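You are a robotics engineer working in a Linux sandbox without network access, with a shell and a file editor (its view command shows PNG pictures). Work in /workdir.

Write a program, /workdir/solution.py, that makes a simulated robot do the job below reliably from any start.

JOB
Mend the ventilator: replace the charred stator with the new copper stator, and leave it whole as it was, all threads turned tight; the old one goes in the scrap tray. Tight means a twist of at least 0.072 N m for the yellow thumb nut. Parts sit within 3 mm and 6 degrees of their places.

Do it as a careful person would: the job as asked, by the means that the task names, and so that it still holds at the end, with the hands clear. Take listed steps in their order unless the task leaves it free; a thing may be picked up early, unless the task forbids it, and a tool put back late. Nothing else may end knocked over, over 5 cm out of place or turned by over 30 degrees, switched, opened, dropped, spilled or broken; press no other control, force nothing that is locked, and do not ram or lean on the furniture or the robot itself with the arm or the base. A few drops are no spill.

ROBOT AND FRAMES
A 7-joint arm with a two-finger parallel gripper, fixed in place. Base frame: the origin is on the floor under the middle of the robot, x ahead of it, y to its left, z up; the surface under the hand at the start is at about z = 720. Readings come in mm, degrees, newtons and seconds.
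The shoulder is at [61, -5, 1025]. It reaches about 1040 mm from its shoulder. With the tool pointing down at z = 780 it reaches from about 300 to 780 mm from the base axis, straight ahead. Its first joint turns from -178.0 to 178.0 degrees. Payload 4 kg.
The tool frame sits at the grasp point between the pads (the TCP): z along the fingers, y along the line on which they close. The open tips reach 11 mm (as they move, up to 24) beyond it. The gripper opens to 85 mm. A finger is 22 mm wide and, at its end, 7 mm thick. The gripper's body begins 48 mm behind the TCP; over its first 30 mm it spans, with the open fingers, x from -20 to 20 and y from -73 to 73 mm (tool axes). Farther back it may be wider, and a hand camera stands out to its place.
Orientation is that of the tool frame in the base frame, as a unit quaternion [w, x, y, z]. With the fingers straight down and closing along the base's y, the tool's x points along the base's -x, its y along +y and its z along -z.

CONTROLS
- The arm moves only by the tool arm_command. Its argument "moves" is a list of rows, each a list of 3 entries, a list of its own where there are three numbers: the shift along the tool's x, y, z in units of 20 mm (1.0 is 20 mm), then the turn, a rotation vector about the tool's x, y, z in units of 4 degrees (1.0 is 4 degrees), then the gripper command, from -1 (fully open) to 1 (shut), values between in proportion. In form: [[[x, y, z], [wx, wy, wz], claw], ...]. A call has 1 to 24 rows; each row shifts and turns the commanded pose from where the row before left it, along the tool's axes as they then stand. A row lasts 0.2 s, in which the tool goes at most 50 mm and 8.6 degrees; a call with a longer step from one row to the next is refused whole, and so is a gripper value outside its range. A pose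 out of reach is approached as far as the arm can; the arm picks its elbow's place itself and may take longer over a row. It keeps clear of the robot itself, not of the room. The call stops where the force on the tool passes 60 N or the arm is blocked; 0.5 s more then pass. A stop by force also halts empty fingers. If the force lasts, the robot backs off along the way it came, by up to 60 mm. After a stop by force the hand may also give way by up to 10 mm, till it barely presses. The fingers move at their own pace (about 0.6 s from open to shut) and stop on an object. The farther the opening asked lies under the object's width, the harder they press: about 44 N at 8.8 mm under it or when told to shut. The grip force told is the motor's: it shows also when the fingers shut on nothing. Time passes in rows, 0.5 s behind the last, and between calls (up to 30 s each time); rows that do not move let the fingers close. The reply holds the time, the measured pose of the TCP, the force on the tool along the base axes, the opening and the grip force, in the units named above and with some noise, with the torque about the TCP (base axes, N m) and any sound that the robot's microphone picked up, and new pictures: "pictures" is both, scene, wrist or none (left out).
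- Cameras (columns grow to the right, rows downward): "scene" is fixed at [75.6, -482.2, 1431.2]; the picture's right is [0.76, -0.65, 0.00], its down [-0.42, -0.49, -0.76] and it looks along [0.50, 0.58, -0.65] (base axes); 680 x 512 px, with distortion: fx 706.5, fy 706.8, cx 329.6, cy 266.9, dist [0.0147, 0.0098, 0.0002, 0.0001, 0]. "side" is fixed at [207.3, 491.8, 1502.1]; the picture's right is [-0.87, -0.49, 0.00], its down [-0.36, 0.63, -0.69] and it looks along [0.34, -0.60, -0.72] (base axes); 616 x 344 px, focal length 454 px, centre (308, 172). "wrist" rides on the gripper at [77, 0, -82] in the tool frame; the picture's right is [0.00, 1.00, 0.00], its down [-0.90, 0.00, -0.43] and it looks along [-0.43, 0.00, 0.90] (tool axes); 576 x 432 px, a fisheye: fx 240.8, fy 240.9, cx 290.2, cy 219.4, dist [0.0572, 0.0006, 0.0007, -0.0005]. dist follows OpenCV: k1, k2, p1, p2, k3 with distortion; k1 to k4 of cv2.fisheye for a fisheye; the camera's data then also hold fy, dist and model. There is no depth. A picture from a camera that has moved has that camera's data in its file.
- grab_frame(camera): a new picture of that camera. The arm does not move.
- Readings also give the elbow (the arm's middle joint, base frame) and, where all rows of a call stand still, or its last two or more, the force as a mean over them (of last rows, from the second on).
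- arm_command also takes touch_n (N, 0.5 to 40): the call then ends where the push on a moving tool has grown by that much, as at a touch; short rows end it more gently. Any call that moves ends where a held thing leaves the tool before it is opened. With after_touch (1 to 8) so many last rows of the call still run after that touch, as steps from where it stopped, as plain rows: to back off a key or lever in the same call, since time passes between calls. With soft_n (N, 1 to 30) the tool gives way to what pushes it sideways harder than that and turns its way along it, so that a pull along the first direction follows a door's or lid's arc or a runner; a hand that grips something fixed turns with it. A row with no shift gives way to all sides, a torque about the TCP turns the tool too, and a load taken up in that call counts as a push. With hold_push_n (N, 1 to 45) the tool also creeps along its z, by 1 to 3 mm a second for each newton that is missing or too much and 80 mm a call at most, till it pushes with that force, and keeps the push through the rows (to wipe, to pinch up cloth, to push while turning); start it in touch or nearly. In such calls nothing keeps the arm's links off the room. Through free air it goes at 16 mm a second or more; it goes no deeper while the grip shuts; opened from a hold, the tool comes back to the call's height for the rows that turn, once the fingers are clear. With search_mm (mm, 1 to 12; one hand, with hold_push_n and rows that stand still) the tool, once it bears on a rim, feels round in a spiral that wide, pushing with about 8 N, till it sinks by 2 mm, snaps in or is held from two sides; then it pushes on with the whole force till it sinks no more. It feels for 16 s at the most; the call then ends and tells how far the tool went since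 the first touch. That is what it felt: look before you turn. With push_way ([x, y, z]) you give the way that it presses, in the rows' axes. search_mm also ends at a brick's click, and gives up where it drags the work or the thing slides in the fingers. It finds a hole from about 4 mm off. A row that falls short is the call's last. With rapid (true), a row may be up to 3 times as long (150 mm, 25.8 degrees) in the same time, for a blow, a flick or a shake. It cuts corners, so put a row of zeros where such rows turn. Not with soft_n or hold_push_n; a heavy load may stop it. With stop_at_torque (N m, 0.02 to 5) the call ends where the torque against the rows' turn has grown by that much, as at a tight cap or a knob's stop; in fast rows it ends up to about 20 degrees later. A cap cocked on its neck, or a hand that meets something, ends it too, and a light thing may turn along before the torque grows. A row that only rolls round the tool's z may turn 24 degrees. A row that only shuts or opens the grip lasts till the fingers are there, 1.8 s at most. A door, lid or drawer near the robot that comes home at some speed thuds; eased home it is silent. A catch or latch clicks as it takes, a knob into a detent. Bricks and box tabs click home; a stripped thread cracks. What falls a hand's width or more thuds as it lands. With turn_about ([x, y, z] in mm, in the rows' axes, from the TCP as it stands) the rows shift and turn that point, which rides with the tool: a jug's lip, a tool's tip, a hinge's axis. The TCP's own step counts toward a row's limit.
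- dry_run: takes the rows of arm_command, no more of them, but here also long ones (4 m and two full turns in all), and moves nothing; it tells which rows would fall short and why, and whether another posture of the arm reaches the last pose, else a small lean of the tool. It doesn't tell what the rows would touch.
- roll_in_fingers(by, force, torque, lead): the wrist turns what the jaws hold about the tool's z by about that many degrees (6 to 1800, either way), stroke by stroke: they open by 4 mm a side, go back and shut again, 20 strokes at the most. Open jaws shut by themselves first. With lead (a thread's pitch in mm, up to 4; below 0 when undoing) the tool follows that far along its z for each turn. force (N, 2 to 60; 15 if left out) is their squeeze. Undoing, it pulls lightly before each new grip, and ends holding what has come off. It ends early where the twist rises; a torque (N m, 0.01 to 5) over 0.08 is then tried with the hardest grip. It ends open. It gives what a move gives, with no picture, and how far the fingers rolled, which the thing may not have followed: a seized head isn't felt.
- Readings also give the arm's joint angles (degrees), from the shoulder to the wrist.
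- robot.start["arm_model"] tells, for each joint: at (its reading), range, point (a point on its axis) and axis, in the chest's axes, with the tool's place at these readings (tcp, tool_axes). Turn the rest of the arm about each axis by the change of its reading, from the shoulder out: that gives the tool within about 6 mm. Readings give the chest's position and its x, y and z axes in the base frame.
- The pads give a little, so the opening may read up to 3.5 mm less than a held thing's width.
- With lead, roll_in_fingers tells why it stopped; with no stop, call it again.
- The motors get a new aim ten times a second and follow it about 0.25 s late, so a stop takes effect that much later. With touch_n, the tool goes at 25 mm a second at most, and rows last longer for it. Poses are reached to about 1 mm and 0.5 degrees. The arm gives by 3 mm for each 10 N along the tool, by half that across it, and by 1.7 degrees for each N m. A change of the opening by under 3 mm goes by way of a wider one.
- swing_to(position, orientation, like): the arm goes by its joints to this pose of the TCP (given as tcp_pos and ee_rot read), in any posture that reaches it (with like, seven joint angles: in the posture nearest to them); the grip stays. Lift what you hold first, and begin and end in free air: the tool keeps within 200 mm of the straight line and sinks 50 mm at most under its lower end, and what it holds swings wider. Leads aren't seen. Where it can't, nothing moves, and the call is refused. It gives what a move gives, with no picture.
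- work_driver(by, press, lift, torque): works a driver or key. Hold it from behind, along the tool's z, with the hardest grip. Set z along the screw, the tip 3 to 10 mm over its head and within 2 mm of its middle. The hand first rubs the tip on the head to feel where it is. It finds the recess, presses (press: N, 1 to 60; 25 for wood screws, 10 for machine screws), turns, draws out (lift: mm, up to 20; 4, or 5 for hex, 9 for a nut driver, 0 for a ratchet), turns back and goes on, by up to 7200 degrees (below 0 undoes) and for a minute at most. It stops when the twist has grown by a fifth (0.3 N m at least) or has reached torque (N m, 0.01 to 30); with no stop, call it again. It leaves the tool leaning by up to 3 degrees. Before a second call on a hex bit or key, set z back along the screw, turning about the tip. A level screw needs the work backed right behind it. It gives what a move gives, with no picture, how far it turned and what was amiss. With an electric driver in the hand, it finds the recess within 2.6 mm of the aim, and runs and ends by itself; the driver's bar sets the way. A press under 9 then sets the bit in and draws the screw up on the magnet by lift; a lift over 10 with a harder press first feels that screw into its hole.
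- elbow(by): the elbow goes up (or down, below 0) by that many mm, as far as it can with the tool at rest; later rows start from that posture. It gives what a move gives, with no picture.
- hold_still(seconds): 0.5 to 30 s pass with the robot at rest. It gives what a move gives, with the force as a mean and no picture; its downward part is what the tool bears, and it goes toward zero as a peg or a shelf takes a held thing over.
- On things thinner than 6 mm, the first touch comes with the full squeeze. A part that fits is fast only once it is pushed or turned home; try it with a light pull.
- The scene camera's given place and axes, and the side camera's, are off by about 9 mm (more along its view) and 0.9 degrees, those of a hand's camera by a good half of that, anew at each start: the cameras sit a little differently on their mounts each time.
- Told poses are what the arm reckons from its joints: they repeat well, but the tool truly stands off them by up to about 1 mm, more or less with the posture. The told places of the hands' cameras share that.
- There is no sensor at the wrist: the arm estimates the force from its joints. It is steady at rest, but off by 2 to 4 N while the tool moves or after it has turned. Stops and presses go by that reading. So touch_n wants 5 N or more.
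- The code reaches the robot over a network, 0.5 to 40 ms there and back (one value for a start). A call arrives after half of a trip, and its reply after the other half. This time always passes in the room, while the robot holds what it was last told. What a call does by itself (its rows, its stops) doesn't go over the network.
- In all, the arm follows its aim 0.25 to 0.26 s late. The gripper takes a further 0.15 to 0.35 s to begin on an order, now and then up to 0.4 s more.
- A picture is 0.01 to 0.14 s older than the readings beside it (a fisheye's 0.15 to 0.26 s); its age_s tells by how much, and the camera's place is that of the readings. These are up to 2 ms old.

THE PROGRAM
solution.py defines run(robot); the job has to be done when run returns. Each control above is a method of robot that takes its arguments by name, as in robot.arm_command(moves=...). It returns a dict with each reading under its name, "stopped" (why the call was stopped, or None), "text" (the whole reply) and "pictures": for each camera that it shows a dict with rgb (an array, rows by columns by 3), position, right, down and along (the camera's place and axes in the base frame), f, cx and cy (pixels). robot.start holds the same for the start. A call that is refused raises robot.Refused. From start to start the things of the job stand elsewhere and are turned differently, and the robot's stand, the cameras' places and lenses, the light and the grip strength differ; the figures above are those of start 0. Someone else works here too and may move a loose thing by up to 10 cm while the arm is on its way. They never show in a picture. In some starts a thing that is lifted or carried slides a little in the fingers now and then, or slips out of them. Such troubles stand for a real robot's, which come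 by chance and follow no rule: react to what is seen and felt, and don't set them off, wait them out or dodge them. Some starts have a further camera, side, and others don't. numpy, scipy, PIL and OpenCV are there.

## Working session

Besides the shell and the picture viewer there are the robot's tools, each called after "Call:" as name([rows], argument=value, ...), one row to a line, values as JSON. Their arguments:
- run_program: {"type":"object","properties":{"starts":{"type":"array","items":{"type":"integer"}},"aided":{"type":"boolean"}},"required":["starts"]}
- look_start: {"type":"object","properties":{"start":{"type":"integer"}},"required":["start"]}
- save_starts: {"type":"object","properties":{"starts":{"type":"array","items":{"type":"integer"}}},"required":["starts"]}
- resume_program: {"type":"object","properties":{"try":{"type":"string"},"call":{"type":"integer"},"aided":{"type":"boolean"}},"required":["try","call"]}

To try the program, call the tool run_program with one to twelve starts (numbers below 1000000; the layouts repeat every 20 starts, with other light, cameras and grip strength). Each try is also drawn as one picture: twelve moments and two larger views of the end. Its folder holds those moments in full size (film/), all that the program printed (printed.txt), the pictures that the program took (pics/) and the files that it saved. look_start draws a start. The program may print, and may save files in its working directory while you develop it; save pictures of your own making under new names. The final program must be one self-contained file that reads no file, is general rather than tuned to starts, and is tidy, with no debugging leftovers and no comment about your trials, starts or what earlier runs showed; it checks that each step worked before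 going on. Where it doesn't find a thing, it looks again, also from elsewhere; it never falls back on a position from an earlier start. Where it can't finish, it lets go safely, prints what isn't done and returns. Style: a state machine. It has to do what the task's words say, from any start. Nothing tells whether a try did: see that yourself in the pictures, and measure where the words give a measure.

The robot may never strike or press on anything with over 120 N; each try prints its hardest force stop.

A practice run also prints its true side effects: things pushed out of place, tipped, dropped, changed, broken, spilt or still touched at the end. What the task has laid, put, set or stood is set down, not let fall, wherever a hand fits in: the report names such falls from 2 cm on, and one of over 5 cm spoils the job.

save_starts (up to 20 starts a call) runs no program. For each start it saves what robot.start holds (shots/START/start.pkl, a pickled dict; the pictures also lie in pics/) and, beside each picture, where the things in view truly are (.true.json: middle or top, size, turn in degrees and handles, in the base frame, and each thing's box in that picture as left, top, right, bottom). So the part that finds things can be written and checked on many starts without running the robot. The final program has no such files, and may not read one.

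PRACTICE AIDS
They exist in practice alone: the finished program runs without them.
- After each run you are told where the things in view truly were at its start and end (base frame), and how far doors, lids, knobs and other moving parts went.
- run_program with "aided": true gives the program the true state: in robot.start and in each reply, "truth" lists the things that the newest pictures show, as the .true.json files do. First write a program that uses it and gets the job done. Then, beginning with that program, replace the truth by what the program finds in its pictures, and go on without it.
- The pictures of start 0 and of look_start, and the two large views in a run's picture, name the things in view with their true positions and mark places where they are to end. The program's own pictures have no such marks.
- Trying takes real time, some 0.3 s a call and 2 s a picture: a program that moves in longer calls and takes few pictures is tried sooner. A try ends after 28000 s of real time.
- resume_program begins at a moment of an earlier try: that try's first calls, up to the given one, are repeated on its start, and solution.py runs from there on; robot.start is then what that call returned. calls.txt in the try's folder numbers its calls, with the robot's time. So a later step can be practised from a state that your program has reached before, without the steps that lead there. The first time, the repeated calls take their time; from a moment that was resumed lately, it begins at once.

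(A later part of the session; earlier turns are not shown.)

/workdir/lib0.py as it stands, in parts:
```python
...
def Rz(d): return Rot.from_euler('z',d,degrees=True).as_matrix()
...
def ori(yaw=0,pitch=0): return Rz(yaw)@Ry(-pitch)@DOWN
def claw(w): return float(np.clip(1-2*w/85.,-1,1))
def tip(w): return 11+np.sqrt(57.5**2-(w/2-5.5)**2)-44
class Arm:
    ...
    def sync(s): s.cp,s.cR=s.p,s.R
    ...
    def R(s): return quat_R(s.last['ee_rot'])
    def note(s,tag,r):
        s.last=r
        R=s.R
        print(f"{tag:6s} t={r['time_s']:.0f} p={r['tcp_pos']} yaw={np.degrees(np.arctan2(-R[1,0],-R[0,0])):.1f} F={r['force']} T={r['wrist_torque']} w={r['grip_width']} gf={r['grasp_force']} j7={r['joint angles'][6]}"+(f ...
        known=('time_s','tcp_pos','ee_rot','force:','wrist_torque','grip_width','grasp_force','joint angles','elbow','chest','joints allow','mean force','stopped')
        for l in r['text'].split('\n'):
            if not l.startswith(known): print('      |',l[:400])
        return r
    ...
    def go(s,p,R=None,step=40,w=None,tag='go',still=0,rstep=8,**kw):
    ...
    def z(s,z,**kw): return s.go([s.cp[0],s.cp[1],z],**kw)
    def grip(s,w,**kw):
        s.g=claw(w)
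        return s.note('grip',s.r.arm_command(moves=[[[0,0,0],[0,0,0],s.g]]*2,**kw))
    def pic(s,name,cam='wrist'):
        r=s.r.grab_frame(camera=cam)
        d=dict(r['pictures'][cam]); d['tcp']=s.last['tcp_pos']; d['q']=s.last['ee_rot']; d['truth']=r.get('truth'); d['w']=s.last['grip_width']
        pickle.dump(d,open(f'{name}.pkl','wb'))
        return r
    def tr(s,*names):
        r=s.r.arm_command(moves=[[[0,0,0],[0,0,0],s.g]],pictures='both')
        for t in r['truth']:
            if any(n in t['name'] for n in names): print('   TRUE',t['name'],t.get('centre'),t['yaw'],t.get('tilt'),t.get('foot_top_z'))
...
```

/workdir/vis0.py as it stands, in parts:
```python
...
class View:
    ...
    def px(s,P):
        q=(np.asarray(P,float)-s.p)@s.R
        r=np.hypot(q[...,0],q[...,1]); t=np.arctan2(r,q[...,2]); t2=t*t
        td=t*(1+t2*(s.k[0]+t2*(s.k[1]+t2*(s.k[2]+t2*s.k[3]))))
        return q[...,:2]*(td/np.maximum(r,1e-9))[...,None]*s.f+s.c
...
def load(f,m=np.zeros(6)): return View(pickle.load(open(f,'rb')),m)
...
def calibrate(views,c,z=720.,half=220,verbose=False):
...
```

```bash
cd /workdir; cat > ov.py <<'EOF'
from vis0 import *
def circ(c,r,z,n=48):
    a=np.linspace(0,2*np.pi,n+1); return np.stack([c[0]+r*np.cos(a),c[1]+r*np.sin(a),np.full(n+1,z)],1)
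def rect(c,hx,hy,z,yaw=0):
    a=np.radians(yaw); R=np.array([[np.cos(a),-np.sin(a)],[np.sin(a),np.cos(a)]])
    q=np.array([[-hx,-hy],[hx,-hy],[hx,hy],[-hx,hy],[-hx,-hy]],float)
    q=np.concatenate([np.linspace(q[i],q[i+1],8) for i in range(4)])@R.T+np.array(c[:2])
    return np.c_[q,np.full(len(q),z)]
def draw(v,curves,centre,half=60,sc=6,gam=0.7):
    u=np.round(v.px(np.array(centre,float))).astype(int); x0,y0=u[0]-half,u[1]-half
    im=np.pad(v.rgb,((200,200),(200,200),(0,0)))[y0+200:y0+200+2*half,x0+200:x0+200+2*half]
    im=(255*(im/255.)**gam).astype(np.uint8)
    im=cv2.resize(im,None,fx=sc,fy=sc,interpolation=cv2.INTER_CUBIC)
    for c in curves:
        q=((v.px(c)-[x0,y0]+0.5)*sc-0.5)
        for p in q[::1]: cv2.circle(im,tuple(np.round(p*16).astype(int)),12,(255,0,60),-1,cv2.LINE_AA,4)
    return im
def save(ims,cols,f='v/a.png'):
    while len(ims)%cols: ims.append(np.zeros_like(ims[0]))
    cv2.imwrite(f,np.vstack([np.hstack(ims[i:i+cols]) for i in range(0,len(ims),cols)])[:,:,::-1])
EOF
python3 -c "
from ov import *
m=np.load('m0.npy'); C=(500,15)
cur=[circ((477,38),7,805,24),circ((523,-8),7,805,24),circ((477,38),7,792,24),circ((523,-8),7,792,24),circ(C,12,814),circ(C,12,822),circ(C,3,851,12),rect(C,24.5,6,801,135),rect(C,29,29,788),rect(C,29,29,766)]
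save([draw(load('runs/005_start0/'+f+'.pkl',m),cur,(500,15,805),65,6) for f in ['side1','col0','side0','nut0']],2)
"
```

```text
(no output)
```

View /workdir/v/a.png

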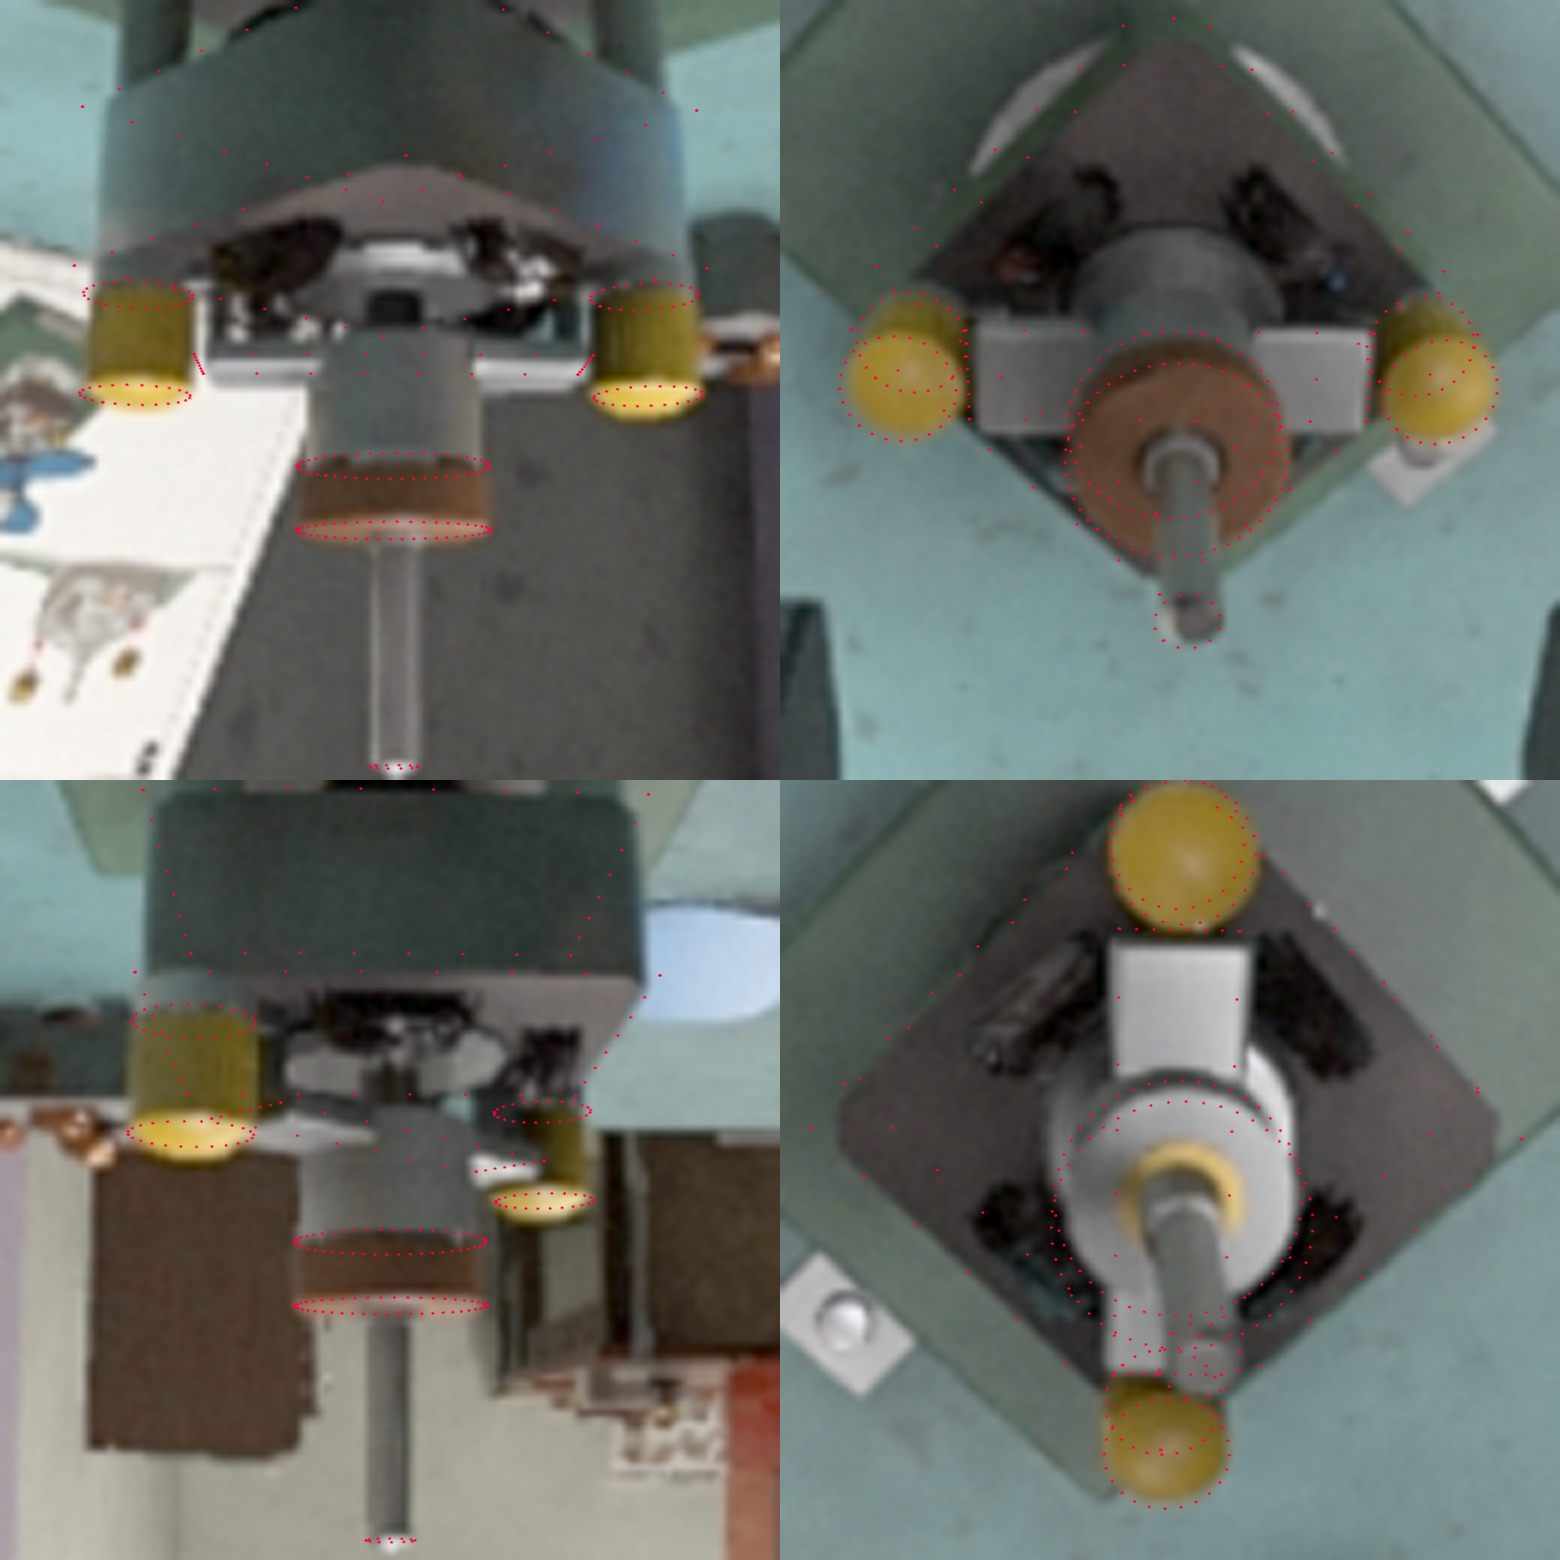

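```bash
cd /workdir
tail -2 runs/005_start0/calls.txt; cat > e5.py <<'EOF'
def run(robot):
    a=Arm(robot)
    C=np.array([500.,15,0])
    a.go(C+[-23,23,900],ori(135),w=22,still=2)
    r=a.note('roll',robot.roll_in_fingers(by=-200,force=15)); a.sync(); print(r.keys())
    a.go(C+[-23,23,870],ori(135),w=22,still=2)
    a.z(836,still=1)
    a.z(820,touch_n=5,step=1.5); print('tip',a.p[2]-tip(22))
    a.z(827.5,still=2); a.pic('n0')
    for k in range(4):
        r=a.note('roll',robot.roll_in_fingers(by=-360,force=15,lead=-1)); a.sync()
        a.g=claw(r['grip_width']) if r['grasp_force']<3 else 1
        a.tr('nut'); a.pic(f'n{k+1}')
        if r['grasp_force']>3: break
EOF
cat lib0.py e5.py > solution.py
```

```text
89 99.8 s arm_command
90 99.9 s grab_frame
```

Call:
resume_program(try="005_start0", call=90, aided=true)

```text
start 0: the program ran to its end; ended at 127 s after 10 calls; force stops 0; side effects: none; picture: runs/006_start0/film.png
truly, at the start (base frame, mm): copper stator middle [581.0, 241.0, 739.0], turned -89.0 degrees; small rotor middle [500.0, 15.0, 799.0], turned -90.0 degrees; bearing bridge middle [500.0, 15.0, 801.0], turned -90.0 degrees; brown oil collar middle [500.0, 15.0, 818.0], turned -90.0 degrees; blue impeller middle [500.0, 4.0, 835.0], turned -90.0 degrees; yellow thumb nut middle [477.0, 38.0, 799.0], turned -90.0 degrees; white nose cap middle [500.0, 15.0, 857.0], turned -90.0 degrees; charred stator middle [500.0, 15.0, 777.0], turned -90.0 degrees; scrap top [640.0, -215.0, 724.0], turned -90.0 degrees; scrap tray middle [640.0, -215.0, 734.0], turned -90.0 degrees
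truly, at the end (base frame, mm): copper stator middle [581.0, 241.0, 739.0], turned -89.0 degrees; small rotor middle [500.0, 15.0, 799.0], turned -90.0 degrees; bearing bridge middle [500.0, 15.0, 801.0], turned -90.0 degrees; brown oil collar middle [381.0, -55.0, 724.0], turned -90.0 degrees; blue impeller middle [380.0, 125.0, 731.0], turned -90.0 degrees; yellow thumb nut middle [523.0, -8.0, 799.0], turned -90.0 degrees; yellow thumb nut middle [477.0, 38.0, 800.0], turned -47.0 degrees; white nose cap middle [380.0, -105.0, 730.0], turned -90.0 degrees; charred stator middle [500.0, 15.0, 777.0], turned -90.0 degrees; scrap top [640.0, -215.0, 724.0], turned -90.0 degrees; rotor rest middle [620.0, 145.0, 731.0], turned -90.0 degrees; scrap tray middle [640.0, -215.0, 734.0], turned -90.0 degrees; ventilator leaflet middle [814.0, 15.0, 853.0], turned -90.0 degrees
go     t=101 p=[476.8, 37.4, 900.6] yaw=135.0 F=[1.3, 1.0, -1.3] T=[-0.1, 0.16, -0.2] w=21.7 gf=0.1 j7=-47.6
roll   t=104 p=[476.8, 37.4, 900.7] yaw=135.0 F=[1.4, 0.8, -0.9] T=[-0.15, 0.17, -0.17] w=0.0 gf=35.0 j7=-47.6 STOP=the jaws are shut, and hold nothing
      | fingers rolled: 0.0
      | strokes: 0
dict_keys(['stopped', 'text', 'time_s', 'tcp_pos', 'ee_rot', 'force', 'mean force', 'wrist_torque', 'grip_width', 'grasp_force', 'joint angles', 'elbow', 'chest position', 'chest axes', 'fingers rolled', 'strokes', 'truth', 'pictures'])
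go     t=105 p=[477.1, 37.7, 869.3] yaw=135.0 F=[0.1, 0.1, 0.3] T=[-0.06, 0.02, -0.07] w=22.0 gf=0.0 j7=-46.8
go     t=106 p=[476.4, 38.1, 835.4] yaw=135.0 F=[-0.8, 0.2, -0.3] T=[0.05, 0.11, -0.05] w=22.0 gf=0.1 j7=-46.4
go     t=108 p=[477.5, 38.2, 820.0] yaw=135.0 F=[0.5, 0.0, 1.0] T=[-0.09, -0.04, 0.02] w=22.0 gf=0.1 j7=-46.2
tip 795.7636479149833
go     t=110 p=[477.5, 38.4, 826.7] yaw=135.0 F=[-0.4, 0.0, -0.7] T=[-0.03, -0.25, -0.4] w=22.0 gf=0.0 j7=-46.2
roll   t=126 p=[476.9, 37.5, 830.9] yaw=129.1 F=[0.1, 0.5, -0.4] T=[-0.31, -0.24, -0.16] w=0.0 gf=35.2 j7=-50.1 STOP=the grip shut on nothing
      | fingers rolled: -41.0
      | strokes: 1
   TRUE yellow thumb nut [523.0, -8.0, 799.0] -90.0 0 [792.0, 807.0]
   TRUE yellow thumb nut [477.0, 38.0, 800.0] -47.0 0 [792.0, 807.0]
```

```bash
cd /workdir; cat > e6.py <<'EOF'
def run(robot):
    a=Arm(robot)
    C=np.array([500.,15,0]); N=C+[-23,23,0]
    off=8; H=30
    def pose(yaw,z):
        R=ori(yaw); return N+[0,0,z]-off*R[:,0],R   # tool x points to the fan axis
    a.go(*pose(135-H,870),w=22,still=2)
    z=822
    a.go(*pose(135-H,z),still=2,step=10); a.pic('n0')
    def turn(d,**kw):
        n=int(np.ceil(abs(d)/10))
        r=robot.arm_command(moves=[[[0,0,0],[0,0,-d/n/4],a.g]]*n,turn_about=[off,0,0],**kw); a.note('turn',r)
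        if r['stopped']: a.sync()
        else:
            P=a.cp+off*a.cR[:,0]; a.cR=Rz(d)@a.cR; a.cp=P-off*a.cR[:,0]
    for k in range(24):
        a.grip(10)
        turn(2*H)
        if k%3==2:
            a.z(z+3,still=2); a.tr('nut'); a.z(z)
        a.grip(22)
        turn(-2*H)
    a.tr('nut')
EOF
cat lib0.py e6.py > solution.py
```

```text
(no output)
```

Call:
resume_program(try="005_start0", call=90, aided=true)

```text
start 0: the program ran to its end; ended at 273 s after 124 calls; force stops 0; side effects: none; picture: runs/007_start0/film.png
truly, at the start (base frame, mm): copper stator middle [581.0, 241.0, 739.0], turned -89.0 degrees; small rotor middle [500.0, 15.0, 799.0], turned -90.0 degrees; bearing bridge middle [500.0, 15.0, 801.0], turned -90.0 degrees; brown oil collar middle [500.0, 15.0, 818.0], turned -90.0 degrees; blue impeller middle [500.0, 4.0, 835.0], turned -90.0 degrees; yellow thumb nut middle [477.0, 38.0, 799.0], turned -90.0 degrees; white nose cap middle [500.0, 15.0, 857.0], turned -90.0 degrees; charred stator middle [500.0, 15.0, 777.0], turned -90.0 degrees; scrap top [640.0, -215.0, 724.0], turned -90.0 degrees; scrap tray middle [640.0, -215.0, 734.0], turned -90.0 degrees
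truly, at the end (base frame, mm): copper stator middle [581.0, 241.0, 739.0], turned -89.0 degrees; small rotor middle [500.0, 15.0, 799.0], turned -90.0 degrees; bearing bridge middle [500.0, 15.0, 801.0], turned -90.0 degrees; brown oil collar middle [381.0, -55.0, 724.0], turned -90.0 degrees; blue impeller middle [380.0, 125.0, 731.0], turned -90.0 degrees; yellow thumb nut middle [523.0, -8.0, 799.0], turned -90.0 degrees; yellow thumb nut middle [477.0, 38.0, 803.0], turned -98.0 degrees; white nose cap middle [380.0, -105.0, 730.0], turned -90.0 degrees; charred stator middle [500.0, 15.0, 777.0], turned -90.0 degrees; scrap top [640.0, -215.0, 724.0], turned -90.0 degrees; rotor rest middle [620.0, 145.0, 731.0], turned -90.0 degrees; scrap tray middle [640.0, -215.0, 734.0], turned -90.0 degrees; ventilator leaflet middle [814.0, 15.0, 853.0], turned -90.0 degrees
.9, 822.2] yaw=164.9 F=[0.0, 2.6, -0.2] T=[0.04, 0.25, -0.18] w=14.0 gf=13.9 j7=-24.6
go     t=247 p=[469.3, 39.9, 822.2] yaw=164.9 F=[1.7, 1.8, -9.1] T=[-0.01, 0.35, -0.23] w=14.0 gf=13.8 j7=-24.5
   TRUE yellow thumb nut [523.0, -8.0, 799.0] -90.0 0 [792.0, 807.0]
   TRUE yellow thumb nut [477.0, 38.0, 802.0] 82.0 0 [795.0, 810.0]
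go     t=248 p=[469.3, 39.9, 822.3] yaw=164.9 F=[-0.3, 0.9, -0.8] T=[0.16, 0.32, -0.11] w=14.0 gf=13.2 j7=-24.4
grip   t=250 p=[469.4, 39.9, 822.4] yaw=164.9 F=[0.7, 1.1, -0.6] T=[0.08, 0.21, -0.11] w=22.4 gf=0.1 j7=-24.5
turn   t=251 p=[475.0, 45.4, 822.7] yaw=104.5 F=[-1.4, 0.1, -1.7] T=[-0.45, -0.28, -0.1] w=22.4 gf=0.1 j7=-71.0
grip   t=253 p=[475.1, 45.3, 821.6] yaw=104.5 F=[-1.8, 0.0, -0.9] T=[-0.38, -0.27, 0.16] w=12.9 gf=10.6 j7=-71.0
turn   t=254 p=[469.4, 39.7, 821.7] yaw=164.9 F=[1.2, 1.9, -0.6] T=[0.07, 0.22, -0.17] w=12.9 gf=10.1 j7=-23.7
grip   t=256 p=[469.4, 39.7, 821.8] yaw=164.8 F=[0.3, -0.3, -0.7] T=[0.05, 0.29, -0.1] w=21.7 gf=0.0 j7=-23.7
turn   t=257 p=[474.9, 45.2, 821.9] yaw=104.5 F=[-0.3, 0.9, 0.3] T=[-0.2, 0.0, 0.04] w=21.7 gf=0.0 j7=-71.2
grip   t=259 p=[475.0, 45.2, 822.1] yaw=104.7 F=[-0.7, 1.2, 0.8] T=[-0.16, -0.02, -0.08] w=14.0 gf=16.8 j7=-71.2
turn   t=260 p=[469.2, 39.8, 822.6] yaw=164.7 F=[0.8, 2.3, 0.2] T=[-0.09, 0.2, -0.11] w=13.6 gf=17.1 j7=-24.1
grip   t=262 p=[469.2, 39.8, 822.5] yaw=164.7 F=[0.6, 1.0, 0.0] T=[-0.09, 0.24, -0.21] w=22.0 gf=0.1 j7=-24.1
turn   t=263 p=[475.3, 45.3, 821.9] yaw=104.7 F=[-1.8, 0.5, 0.5] T=[-0.24, -0.33, -0.15] w=22.0 gf=0.1 j7=-70.4
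grip   t=264 p=[475.0, 45.2, 821.8] yaw=104.7 F=[-2.9, 0.6, 0.3] T=[-0.35, -0.32, -0.15] w=14.0 gf=13.6 j7=-70.5
turn   t=266 p=[469.5, 39.7, 822.0] yaw=164.9 F=[2.4, 1.3, -1.1] T=[-0.08, 0.46, -0.22] w=14.0 gf=13.8 j7=-24.9
go     t=267 p=[469.6, 39.7, 822.1] yaw=164.7 F=[3.1, 0.4, -9.4] T=[0.13, 0.46, -0.24] w=14.0 gf=13.9 j7=-24.9
   TRUE yellow thumb nut [523.0, -8.0, 799.0] -90.0 0 [792.0, 807.0]
   TRUE yellow thumb nut [477.0, 38.0, 803.0] -98.0 0 [795.0, 810.0]
go     t=269 p=[469.6, 39.7, 822.1] yaw=164.7 F=[-0.1, 0.0, -0.9] T=[0.01, 0.43, -0.21] w=14.0 gf=13.2 j7=-25.0
grip   t=270 p=[469.6, 39.8, 822.2] yaw=164.7 F=[0.9, 0.2, -0.9] T=[0.01, 0.39, -0.1] w=22.4 gf=0.1 j7=-25.0
turn   t=272 p=[475.8, 45.4, 822.5] yaw=104.7 F=[-1.1, 1.1, 0.1] T=[-0.27, -0.17, 0.05] w=22.4 gf=0.0 j7=-71.3
   TRUE yellow thumb nut [523.0, -8.0, 799.0] -90.0 0 [792.0, 807.0]
   TRUE yellow thumb nut [477.0, 38.0, 803.0] -98.0 0 [795.0, 810.0]
```

```bash
cd /workdir; grep "TRUE yellow thumb nut \[47" runs/007_start0/printed.txt; head -12 runs/007_start0/printed.txt | cut -c1-140; tail -1 runs/007_start0/calls.txt; cat > e7.py <<'EOF'
def run(robot):
    a=Arm(robot)
    C=np.array([500.,15,0]); N=C+[-23,23,0]
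    off=8; H=30
    def pose(yaw,z):
        R=ori(yaw); return N+[0,0,z]-off*R[:,0],R   # tool x points to the fan axis
    z=824
    a.go(*pose(135-H,z),still=2,step=10); a.pic('n0')
    def turn(d,**kw):
        n=int(np.ceil(abs(d)/10))
        r=robot.arm_command(moves=[[[0,0,0],[0,0,-d/n/4],a.g]]*n,turn_about=[off,0,0],**kw); a.last=r
        if r['stopped']: a.sync(); print(r['text'])
        else:
            P=a.cp+off*a.cR[:,0]; a.cR=Rz(d)@a.cR; a.cp=P-off*a.cR[:,0]
    def grip(w):
        a.g=claw(w); a.last=robot.arm_command(moves=[[[0,0,0],[0,0,0],a.g]]*2)
    for k in range(30):
        grip(8)
        turn(2*H)
        z0=a.p[2]
        a.z(z+2.5,still=2,tag=f'pull{k}')
        if a.p[2]-z0>1.5: break
        a.z(z)
        grip(22)
        turn(-2*H)
    a.tr('nut')
    a.z(z+10); a.tr('nut'); a.z(860,still=2); a.pic('n1')
EOF
cat lib0.py e7.py > solution.py
```

```text
   TRUE yellow thumb nut [477.0, 38.0, 800.0] 82.0 0 [792.0, 807.0]
   TRUE yellow thumb nut [477.0, 38.0, 800.0] -98.0 0 [793.0, 808.0]
   TRUE yellow thumb nut [477.0, 38.0, 801.0] 82.0 0 [793.0, 808.0]
   TRUE yellow thumb nut [477.0, 38.0, 801.0] -97.0 0 [794.0, 809.0]
   TRUE yellow thumb nut [477.0, 38.0, 801.0] 83.0 0 [794.0, 809.0]
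   TRUE yellow thumb nut [477.0, 38.0, 802.0] -98.0 0 [794.0, 809.0]
   TRUE yellow thumb nut [477.0, 38.0, 802.0] 82.0 0 [795.0, 810.0]
   TRUE yellow thumb nut [477.0, 38.0, 803.0] -98.0 0 [795.0, 810.0]
   TRUE yellow thumb nut [477.0, 38.0, 803.0] -98.0 0 [795.0, 810.0]
go     t=102 p=[475.4, 45.3, 870.1] yaw=104.7 F=[-1.8, -0.1, 0.2] T=[-0.22, -0.34, -0.1] w=21.7 gf=0.1 j7=-73.5
go     t=104 p=[475.2, 44.5, 822.2] yaw=104.7 F=[-1.0, -0.6, 0.2] T=[-0.08, 0.05, -0.2] w=21.7 gf=0.0 j7=-71.7
grip   t=105 p=[474.8, 45.2, 822.3] yaw=104.8 F=[0.1, -0.3, 0.1] T=[-0.04, -0.2, -0.15] w=13.6 gf=13.6 j7=-71.7
turn   t=107 p=[469.9, 39.8, 822.3] yaw=164.7 F=[3.2, 1.8, 0.2] T=[-0.01, 0.49, -0.12] w=12.9 gf=12.9 j7=-24.4
grip   t=108 p=[469.0, 39.7, 821.9] yaw=164.7 F=[1.0, 1.2, -0.1] T=[0.08, 0.34, -0.24] w=21.7 gf=0.1 j7=-24.4
turn   t=110 p=[475.2, 45.4, 821.5] yaw=104.5 F=[-2.1, 1.0, -0.6] T=[-0.1, -0.45, -0.22] w=21.7 gf=0.1 j7=-72.5
grip   t=111 p=[475.0, 45.1, 822.7] yaw=104.5 F=[-3.2, 1.2, -0.8] T=[-0.25, -0.25, -0.27] w=14.0 gf=16.9 j7=-72.5
turn   t=113 p=[469.7, 39.9, 822.7] yaw=164.9 F=[0.0, 2.7, 3.0] T=[-0.07, 0.29, -0.11] w=14.0 gf=17.1 j7=-24.8
grip   t=114 p=[469.4, 39.4, 822.2] yaw=164.8 F=[0.0, 0.5, -0.1] T=[-0.3, 0.17, -0.24] w=22.0 gf=0.1 j7=-25.0
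turn   t=116 p=[474.9, 44.8, 822.6] yaw=104.7 F=[-0.7, 0.3, -0.3] T=[-0.07, -0.21, -0.25] w=22.0 gf=0.0 j7=-71.4
grip   t=118 p=[475.0, 44.9, 822.5] yaw=104.7 F=[-1.3, 0.0, -0.3] T=[-0.13, -0.24, -0.26] w=14.0 gf=13.7 j7=-71.4
turn   t=119 p=[469.5, 39.8, 822.5] yaw=164.9 F=[2.0, 1.2, -0.2] T=[-0.11, 0.45, -0.07] w=14.0 gf=14.2 j7=-24.2
214 273.0 s arm_command
```

Call:
resume_program(try="007_start0", call=214, aided=true)

```text
start 0: the program ran to its end; ended at 381 s after 82 calls; force stops 0; side effects: cf nut1 is still touched; picture: runs/008_start0/film.png
truly, at the start (base frame, mm): copper stator middle [581.0, 241.0, 739.0], turned -89.0 degrees; small rotor middle [500.0, 15.0, 799.0], turned -90.0 degrees; bearing bridge middle [500.0, 15.0, 801.0], turned -90.0 degrees; brown oil collar middle [500.0, 15.0, 818.0], turned -90.0 degrees; blue impeller middle [500.0, 4.0, 835.0], turned -90.0 degrees; yellow thumb nut middle [477.0, 38.0, 799.0], turned -90.0 degrees; white nose cap middle [500.0, 15.0, 857.0], turned -90.0 degrees; charred stator middle [500.0, 15.0, 777.0], turned -90.0 degrees; scrap top [640.0, -215.0, 724.0], turned -90.0 degrees; scrap tray middle [640.0, -215.0, 734.0], turned -90.0 degrees
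truly, at the end (base frame, mm): copper stator middle [581.0, 241.0, 739.0], turned -89.0 degrees; small rotor middle [500.0, 15.0, 799.0], turned -90.0 degrees; bearing bridge middle [500.0, 15.0, 801.0], turned -90.0 degrees; brown oil collar middle [381.0, -55.0, 724.0], turned -90.0 degrees; blue impeller middle [380.0, 125.0, 731.0], turned -90.0 degrees; yellow thumb nut middle [523.0, -8.0, 799.0], turned -90.0 degrees; yellow thumb nut middle [477.0, 38.0, 840.0], turned -38.0 degrees; white nose cap middle [380.0, -105.0, 730.0], turned -90.0 degrees; charred stator middle [500.0, 15.0, 777.0], turned -90.0 degrees; scrap top [640.0, -215.0, 724.0], turned -90.0 degrees; rotor rest middle [620.0, 145.0, 731.0], turned -90.0 degrees; scrap tray middle [640.0, -215.0, 734.0], turned -90.0 degrees; ventilator leaflet middle [814.0, 15.0, 853.0], turned -90.0 degrees
304 p=[469.1, 39.9, 823.9] yaw=165.1 F=[1.3, 1.4, -0.1] T=[-0.26, 0.4, -0.14] w=12.9 gf=23.6 j7=-24.4
pull4  t=311 p=[468.8, 40.0, 823.8] yaw=165.1 F=[2.0, 1.7, -6.8] T=[-0.16, 0.39, -0.11] w=13.6 gf=24.7 j7=-24.5
go     t=311 p=[468.8, 40.0, 823.8] yaw=165.1 F=[0.7, 1.3, -1.1] T=[-0.14, 0.4, -0.12] w=13.6 gf=25.6 j7=-24.5
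pull5  t=319 p=[469.2, 39.9, 823.7] yaw=164.9 F=[2.3, 0.9, -5.4] T=[-0.08, 0.39, -0.09] w=14.0 gf=25.8 j7=-24.2
go     t=320 p=[469.1, 39.9, 823.7] yaw=164.9 F=[0.9, 0.6, 0.3] T=[-0.05, 0.47, -0.09] w=14.0 gf=25.4 j7=-24.2
pull6  t=328 p=[468.7, 40.1, 823.7] yaw=165.2 F=[2.2, 0.8, -6.3] T=[0.09, 0.31, -0.02] w=12.9 gf=23.0 j7=-24.6
go     t=328 p=[468.6, 40.1, 823.7] yaw=165.1 F=[0.6, 0.4, -0.3] T=[0.06, 0.28, -0.09] w=12.9 gf=23.5 j7=-24.5
pull7  t=336 p=[469.0, 40.1, 824.2] yaw=165.1 F=[1.3, 0.7, -6.2] T=[-0.08, 0.27, -0.19] w=13.6 gf=25.3 j7=-23.7
go     t=336 p=[469.0, 40.1, 824.2] yaw=165.1 F=[-0.2, 0.6, -0.6] T=[-0.06, 0.27, -0.18] w=13.6 gf=25.5 j7=-23.7
pull8  t=344 p=[469.0, 40.0, 823.7] yaw=165.2 F=[1.3, 0.1, -5.3] T=[0.24, 0.32, -0.4] w=14.0 gf=25.9 j7=-23.6
go     t=345 p=[469.0, 40.0, 823.7] yaw=165.2 F=[-0.2, 0.0, 0.3] T=[0.2, 0.35, -0.36] w=14.0 gf=25.8 j7=-23.7
pull9  t=353 p=[468.7, 40.1, 823.6] yaw=164.9 F=[1.1, 1.2, -5.6] T=[-0.17, 0.34, -0.39] w=12.9 gf=21.3 j7=-25.1
go     t=354 p=[468.7, 40.1, 823.6] yaw=164.9 F=[-0.2, 1.1, 0.4] T=[-0.19, 0.27, -0.35] w=12.9 gf=22.1 j7=-25.0
pull10 t=361 p=[468.8, 39.9, 823.9] yaw=165.1 F=[3.1, 1.4, -5.9] T=[-0.23, 0.28, -0.16] w=13.6 gf=24.6 j7=-24.1
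go     t=362 p=[468.8, 39.9, 823.8] yaw=165.1 F=[1.7, 1.3, -0.2] T=[-0.26, 0.31, -0.15] w=13.6 gf=25.1 j7=-24.1
pull11 t=370 p=[468.9, 40.1, 823.7] yaw=164.9 F=[1.0, -0.5, -5.3] T=[-0.01, 0.07, -0.34] w=14.0 gf=25.9 j7=-24.8
go     t=370 p=[468.9, 40.1, 823.7] yaw=164.9 F=[-0.1, -0.3, 0.4] T=[-0.01, 0.09, -0.31] w=14.0 gf=26.1 j7=-24.8
pull12 t=378 p=[469.1, 40.3, 826.0] yaw=165.1 F=[-1.2, 0.2, 0.0] T=[0.01, 0.05, -0.28] w=12.9 gf=23.9 j7=-24.2
   TRUE yellow thumb nut [523.0, -8.0, 799.0] -90.0 0 [792.0, 807.0]
   TRUE yellow thumb nut [477.0, 38.0, 806.0] -38.0 0 [799.0, 814.0]
go     t=379 p=[468.7, 40.2, 833.3] yaw=165.1 F=[-0.7, 0.1, -1.3] T=[-0.16, -0.04, -0.52] w=12.9 gf=23.7 j7=-24.0
   TRUE yellow thumb nut [523.0, -8.0, 799.0] -90.0 0 [792.0, 807.0]
   TRUE yellow thumb nut [477.0, 38.0, 814.0] -38.0 0 [806.0, 821.0]
go     t=381 p=[468.5, 40.4, 859.7] yaw=165.1 F=[0.4, 0.0, 0.1] T=[0.09, 0.24, -0.27] w=12.9 gf=23.4 j7=-23.7
```

```bash
cd /workdir
tail -1 runs/008_start0/calls.txt; cat > e8.py <<'EOF'
def run(robot):
    a=Arm(robot); a.g=claw(8)
    C=np.array([500.,15,0]); N=C+[-23,23,0]
    off=8; H=30
    def pose(yaw,z):
        R=ori(yaw); return N+[0,0,z]-off*R[:,0],R   # tool x points to the fan axis
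    a.go(*pose(135+H,840),still=2,step=10); a.pic('n0')
    a.z(815,touch_n=5,step=1.5); a.tr('nut')
    z=a.p[2]
    def turn(d,dz=0,st=10,**kw):
        n=int(np.ceil(abs(d)/st))
        r=robot.arm_command(moves=[[[0,0,dz/n/20],[0,0,-d/n/4],a.g]]*n,turn_about=[off,0,0],**kw); a.last=r
        if r['stopped']: a.sync(); a.note('turn',r)
        else:
            P=a.cp+off*a.cR[:,0]; a.cR=Rz(d)@a.cR; a.cp=P-off*a.cR[:,0]-[0,0,dz]
        return r
    def grip(w):
        a.g=claw(w); a.last=robot.arm_command(moves=[[[0,0,0],[0,0,0],a.g]]*2)
    for k in range(3):
        a.z(z-1)
        turn(-2*H,0.13)
        a.z(z+2.5,still=2,tag=f'pull{k}')
        a.z(z); a.tr('nut')
        grip(22); turn(2*H); grip(8)
    grip(22); a.go(*pose(135+H,822))
    for k in range(45):
        grip(8)
        r=turn(-2*H,0.13,stop_at_torque=0.05)
        if r['stopped']: print('stroke',k); break
        grip(22)
        turn(2*H,-0.13)
    a.tr('nut')
EOF
cat lib0.py e8.py > solution.py
```

```text
296 381.3 s grab_frame
```

Call:
resume_program(try="008_start0", call=296, aided=true)

```text
start 0: the program ran to its end; ended at 427 s after 37 calls; force stops 0; side effects: cf nut1 is still touched; picture: runs/009_start0/film.png
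truly, at the start (base frame, mm): copper stator middle [581.0, 241.0, 739.0], turned -89.0 degrees; small rotor middle [500.0, 15.0, 799.0], turned -90.0 degrees; bearing bridge middle [500.0, 15.0, 801.0], turned -90.0 degrees; brown oil collar middle [500.0, 15.0, 818.0], turned -90.0 degrees; blue impeller middle [500.0, 4.0, 835.0], turned -90.0 degrees; yellow thumb nut middle [477.0, 38.0, 799.0], turned -90.0 degrees; white nose cap middle [500.0, 15.0, 857.0], turned -90.0 degrees; charred stator middle [500.0, 15.0, 777.0], turned -90.0 degrees; scrap top [640.0, -215.0, 724.0], turned -90.0 degrees; scrap tray middle [640.0, -215.0, 734.0], turned -90.0 degrees
truly, at the end (base frame, mm): copper stator middle [581.0, 241.0, 739.0], turned -89.0 degrees; small rotor middle [500.0, 15.0, 799.0], turned -90.0 degrees; bearing bridge middle [500.0, 15.0, 801.0], turned -90.0 degrees; brown oil collar middle [381.0, -55.0, 724.0], turned -90.0 degrees; blue impeller middle [380.0, 125.0, 731.0], turned -90.0 degrees; yellow thumb nut middle [523.0, -8.0, 799.0], turned -90.0 degrees; yellow thumb nut middle [477.0, 38.0, 804.0], turned 80.0 degrees; white nose cap middle [380.0, -105.0, 730.0], turned -90.0 degrees; charred stator middle [500.0, 15.0, 777.0], turned -90.0 degrees; scrap top [640.0, -215.0, 724.0], turned -90.0 degrees; rotor rest middle [620.0, 145.0, 731.0], turned -90.0 degrees; scrap tray middle [640.0, -215.0, 734.0], turned -90.0 degrees; ventilator leaflet middle [814.0, 15.0, 853.0], turned -90.0 degrees
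go     t=383 p=[469.2, 39.5, 839.7] yaw=165.1 F=[0.2, 0.4, 0.7] T=[-0.18, -0.06, -0.18] w=12.9 gf=24.0 j7=-23.8
go     t=386 p=[469.2, 39.9, 824.0] yaw=165.1 F=[0.2, -1.4, 0.3] T=[0.42, 0.13, 0.27] w=12.9 gf=23.6 j7=-24.0 STOP=stopped in row 12: the force on the tool changed by as much as was asked; the commanded pose now lies on the row's line, as far along as the tool got
   TRUE yellow thumb nut [523.0, -8.0, 799.0] -90.0 0 [792.0, 807.0]
   TRUE yellow thumb nut [477.0, 38.0, 804.0] -38.0 0 [797.0, 812.0]
go     t=387 p=[469.2, 39.9, 824.0] yaw=165.1 F=[-0.6, -1.4, 2.6] T=[0.39, 0.08, 0.21] w=12.9 gf=23.2 j7=-24.0
pull0  t=390 p=[475.1, 45.3, 823.9] yaw=105.2 F=[-1.1, 0.3, -8.9] T=[-0.01, -0.24, -0.12] w=12.9 gf=23.6 j7=-70.0
go     t=391 p=[475.1, 45.3, 823.9] yaw=105.2 F=[-3.0, 0.0, -1.7] T=[0.0, -0.22, -0.06] w=12.9 gf=23.7 j7=-70.0
   TRUE yellow thumb nut [523.0, -8.0, 799.0] -90.0 0 [792.0, 807.0]
   TRUE yellow thumb nut [477.0, 38.0, 804.0] -98.0 0 [797.0, 812.0]
go     t=397 p=[469.4, 39.8, 824.5] yaw=165.1 F=[-0.3, 0.0, 1.3] T=[-0.02, 0.12, 0.01] w=14.0 gf=25.6 j7=-22.9
pull1  t=400 p=[474.9, 45.3, 824.2] yaw=105.1 F=[-0.9, 0.3, -6.6] T=[-0.11, -0.18, 0.16] w=14.0 gf=25.3 j7=-69.4
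go     t=400 p=[474.9, 45.3, 824.2] yaw=105.1 F=[-2.3, -0.1, -0.9] T=[-0.11, -0.12, 0.13] w=14.0 gf=25.6 j7=-69.4
   TRUE yellow thumb nut [523.0, -8.0, 799.0] -90.0 0 [792.0, 807.0]
   TRUE yellow thumb nut [477.0, 38.0, 804.0] -157.0 0 [796.0, 811.0]
go     t=407 p=[469.9, 39.7, 824.5] yaw=165.2 F=[-0.5, -0.2, 1.7] T=[0.0, 0.08, -0.05] w=13.6 gf=25.9 j7=-23.2
pull2  t=410 p=[475.1, 45.2, 824.3] yaw=105.0 F=[-0.9, -0.9, -6.0] T=[0.19, -0.34, -0.14] w=13.6 gf=25.4 j7=-70.1
go     t=410 p=[475.1, 45.2, 824.3] yaw=105.0 F=[-2.3, -0.9, -0.4] T=[0.19, -0.26, -0.13] w=13.6 gf=25.9 j7=-70.1
   TRUE yellow thumb nut [523.0, -8.0, 799.0] -90.0 0 [792.0, 807.0]
   TRUE yellow thumb nut [477.0, 38.0, 804.0] 141.0 0 [796.0, 811.0]
go     t=418 p=[469.1, 40.0, 822.2] yaw=165.1 F=[-0.6, 0.4, -0.5] T=[0.08, -0.06, 0.14] w=22.4 gf=0.0 j7=-22.7
turn   t=426 p=[469.8, 39.9, 822.8] yaw=162.8 F=[0.5, -2.8, 0.9] T=[0.24, 0.06, 0.09] w=14.0 gf=25.7 j7=-25.1 STOP=stopped in row 2: the torque grew by the amount asked; the commanded pose is now the measured one
stroke 1
   TRUE yellow thumb nut [523.0, -8.0, 799.0] -90.0 0 [792.0, 807.0]
   TRUE yellow thumb nut [477.0, 38.0, 804.0] 80.0 0 [796.0, 811.0]
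```

```bash
cd /workdir; cat > nutlib.py <<'EOF'
class Nut:
    def __init__(s,a,N,off=8): s.a=a; s.N=np.array(N,float); s.off=off
    def pose(s,yaw,z):
        R=ori(yaw); return s.N+[0,0,z]-s.off*R[:,0],R
    def turn(s,d,dz=0,st=10,still=0,**kw):
        a=s.a; n=int(np.ceil(abs(d)/st))
        r=a.r.arm_command(moves=[[[0,0,dz/n/20],[0,0,-d/n/4],a.g]]*n+[[[0,0,0],[0,0,0],a.g]]*still,turn_about=[s.off,0,0],**kw); a.last=r
        if r['stopped']: a.sync(); a.note('turn',r)
        else:
            P=a.cp+s.off*a.cR[:,0]; a.cR=Rz(d)@a.cR; a.cp=P-s.off*a.cR[:,0]-[0,0,dz]
            if 'heard' in r['text']: a.note('turn',r)
        return r
    def grip(s,w):
        a=s.a; a.g=claw(w); a.last=a.r.arm_command(moves=[[[0,0,0],[0,0,0],a.g]]*2)
    def true(s):
        r=s.a.r.arm_command(moves=[[[0,0,0],[0,0,0],s.a.g]],pictures='wrist')
        return [(t['centre'][2],t['yaw']) for t in r['truth'] if 'nut' in t['name'] and np.hypot(*(np.array(t['centre'])-s.N)[:2])<8]
EOF
cat > e9.py <<'EOF'
def run(robot):
    a=Arm(robot); C=np.array([500.,15,0]); n=Nut(a,C+[-23,23,0]); H=30
    n.grip(22); a.go(*n.pose(135+H,822))
    for k in range(36):
        n.grip(10); w0=a.last['grip_width']; T0=a.last['wrist_torque']; g0=a.last['grasp_force']
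        r=n.turn(-2*H,0.13)
        print(k,w0,r['grip_width'],g0,r['grasp_force'],T0[2],r['wrist_torque'][2],r['force'],r['ee_rot'],n.true() if k>=28 else '')
        n.grip(22)
        n.turn(2*H,-0.13)
EOF
cat lib0.py nutlib.py e9.py > solution.py;  tail -1 runs/009_start0/calls.txt
```

```text
333 427.2 s arm_command
```

Call:
resume_program(try="009_start0", call=333, aided=true)

```text
start 0: the program ran to its end; ended at 656 s after 154 calls; force stops 0; side effects: none; picture: runs/010_start0/film.png
truly, at the start (base frame, mm): copper stator middle [581.0, 241.0, 739.0], turned -89.0 degrees; small rotor middle [500.0, 15.0, 799.0], turned -90.0 degrees; bearing bridge middle [500.0, 15.0, 801.0], turned -90.0 degrees; brown oil collar middle [500.0, 15.0, 818.0], turned -90.0 degrees; blue impeller middle [500.0, 4.0, 835.0], turned -90.0 degrees; yellow thumb nut middle [477.0, 38.0, 799.0], turned -90.0 degrees; white nose cap middle [500.0, 15.0, 857.0], turned -90.0 degrees; charred stator middle [500.0, 15.0, 777.0], turned -90.0 degrees; scrap top [640.0, -215.0, 724.0], turned -90.0 degrees; scrap tray middle [640.0, -215.0, 734.0], turned -90.0 degrees
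truly, at the end (base frame, mm): copper stator middle [581.0, 241.0, 739.0], turned -89.0 degrees; small rotor middle [500.0, 15.0, 799.0], turned -90.0 degrees; bearing bridge middle [500.0, 15.0, 801.0], turned -90.0 degrees; brown oil collar middle [381.0, -55.0, 724.0], turned -90.0 degrees; blue impeller middle [380.0, 125.0, 731.0], turned -90.0 degrees; yellow thumb nut middle [523.0, -8.0, 799.0], turned -90.0 degrees; yellow thumb nut middle [477.0, 38.0, 799.0], turned -64.0 degrees; white nose cap middle [380.0, -105.0, 730.0], turned -90.0 degrees; charred stator middle [500.0, 15.0, 777.0], turned -90.0 degrees; scrap top [640.0, -215.0, 724.0], turned -90.0 degrees; rotor rest middle [620.0, 145.0, 731.0], turned -90.0 degrees; scrap tray middle [640.0, -215.0, 734.0], turned -90.0 degrees; ventilator leaflet middle [814.0, 15.0, 853.0], turned -90.0 degrees
2.4, 0.5] [0.001, 0.792, -0.61, 0.0] 
7 14.0 14.0 13.3 13.1 -0.07 -0.06 [-2.7, -2.2, 0.8] [0.0, 0.792, -0.61, 0.001] 
8 12.9 12.9 9.5 10.2 0.14 -0.11 [-3.8, 0.7, 0.7] [0.001, 0.793, -0.61, 0.0] 
9 14.0 13.6 17.6 16.9 0.01 -0.03 [-2.4, -2.0, 0.9] [0.0, 0.792, -0.61, 0.001] 
10 14.0 14.0 13.7 13.7 0.01 0.04 [-3.3, -0.6, 1.2] [-0.001, 0.793, -0.609, 0.0] 
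11 12.9 12.9 10.1 10.5 0.01 0.17 [-2.4, -2.8, 0.9] [0.0, 0.793, -0.609, 0.002] 
12 14.0 13.6 16.6 16.5 -0.04 0.21 [-1.8, -2.5, 1.2] [-0.001, 0.792, -0.611, 0.001] 
13 14.0 14.0 14.1 13.5 0.06 0.23 [-1.8, -0.3, 0.6] [0.0, 0.792, -0.61, 0.0] 
14 12.9 12.9 10.1 10.7 -0.01 0.07 [-1.6, -2.0, 1.9] [0.0, 0.792, -0.611, 0.001] 
15 14.0 14.0 16.9 17.0 -0.06 -0.08 [-1.3, -2.7, 0.8] [0.0, 0.793, -0.609, 0.001] 
16 14.0 14.0 13.3 13.5 0.04 0.05 [-3.1, -1.3, 0.3] [0.0, 0.793, -0.609, 0.001] 
17 12.9 12.9 10.3 10.2 0.06 0.24 [-2.1, -0.9, 0.7] [0.0, 0.793, -0.609, -0.001] 
18 14.0 14.0 16.8 16.9 0.06 0.1 [-2.3, 0.3, 1.2] [0.0, 0.792, -0.61, 0.002] 
19 14.0 14.0 13.3 13.1 0.17 0.03 [-1.3, -2.6, 1.3] [0.001, 0.793, -0.609, 0.001] 
20 12.9 12.9 10.5 9.7 0.05 0.16 [-2.0, -1.8, -0.2] [-0.001, 0.792, -0.611, 0.0] 
21 14.0 14.0 16.9 16.3 0.0 0.06 [-2.5, -2.1, -0.4] [0.001, 0.793, -0.609, 0.0] 
22 14.0 14.0 13.0 13.8 0.0 0.09 [-2.8, -2.9, -0.1] [0.002, 0.792, -0.61, 0.002] 
23 12.9 12.9 9.5 10.2 -0.04 0.16 [-3.3, -1.7, 1.8] [0.0, 0.792, -0.61, 0.0] 
24 14.0 14.0 17.3 16.7 0.14 0.1 [-3.2, -2.5, 0.8] [0.0, 0.792, -0.61, 0.001] 
25 14.0 14.0 12.5 12.7 0.17 -0.03 [-2.1, -0.6, 0.2] [0.001, 0.793, -0.609, 0.0] 
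26 13.3 12.9 10.7 10.8 0.11 0.18 [-3.4, -2.0, 1.0] [-0.001, 0.792, -0.61, 0.002] 
27 14.0 14.0 17.0 16.2 0.12 -0.06 [-2.2, -3.6, 1.3] [0.001, 0.794, -0.608, 0.001] 
28 14.0 14.0 13.5 13.4 0.07 0.04 [-3.0, -0.8, 0.9] [0.001, 0.792, -0.61, 0.001] [(800.0, 141.0)]
29 12.9 12.9 10.3 11.2 -0.17 0.08 [0.2, -2.9, 0.5] [-0.001, 0.792, -0.611, 0.001] [(800.0, 82.0)]
30 14.0 14.0 16.8 16.6 0.03 -0.06 [-2.4, -3.2, 1.4] [0.0, 0.792, -0.61, 0.002] [(800.0, 22.0)]
31 14.0 14.0 13.0 13.4 0.04 -0.03 [-3.4, -0.8, 0.5] [0.001, 0.792, -0.61, 0.0] [(799.0, -38.0)]
32 12.9 13.3 10.3 11.5 0.07 -0.24 [-2.9, -1.2, -0.2] [-0.003, 0.792, -0.61, 0.0] [(799.0, -59.0)]
33 14.0 13.6 15.1 14.7 0.19 0.02 [-1.9, -1.7, 0.8] [0.002, 0.793, -0.609, -0.001] [(799.0, -63.0)]
34 14.0 13.6 14.8 12.7 -0.03 0.15 [-3.3, -1.3, -0.1] [-0.003, 0.793, -0.609, 0.0] [(799.0, -63.0)]
35 14.0 13.6 14.4 13.4 0.05 0.06 [-2.4, 0.0, 1.6] [0.0, 0.793, -0.609, -0.001] [(799.0, -64.0)]
```

```bash
cd /workdir; cat > e10.py <<'EOF'
def run(robot):
    a=Arm(robot); C=np.array([500.,15,0]); n=Nut(a,C+[-23,23,0]); H=30
    def tq(k=12):
        T=[robot.hold_still(seconds=0.5)['wrist_torque'][2] for i in range(k)]
        return f'{np.mean(T):.3f}+-{np.std(T):.3f}'
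    n.grip(22); a.go(*n.pose(135-H,822))
    print('free',tq())
    n.grip(0); print('gripped',tq(),n.true())
    for k in range(4):
        n.turn(15); print('undo',tq(),n.true(),a.last['grip_width'])
    for k in range(12):
        n.turn(-5); print('tighten',tq(),n.true(),a.last['grip_width'])
    for j in range(2):
        n.grip(22); n.turn(60); n.grip(0); print('regrip',tq(),n.true())
        for k in range(6):
            n.turn(-10); print('tighten',tq(),n.true(),a.last['grip_width'])
EOF
cat lib0.py nutlib.py e10.py > solution.py;  tail -1 runs/010_start0/calls.txt
```

```text
487 656.0 s arm_command
```

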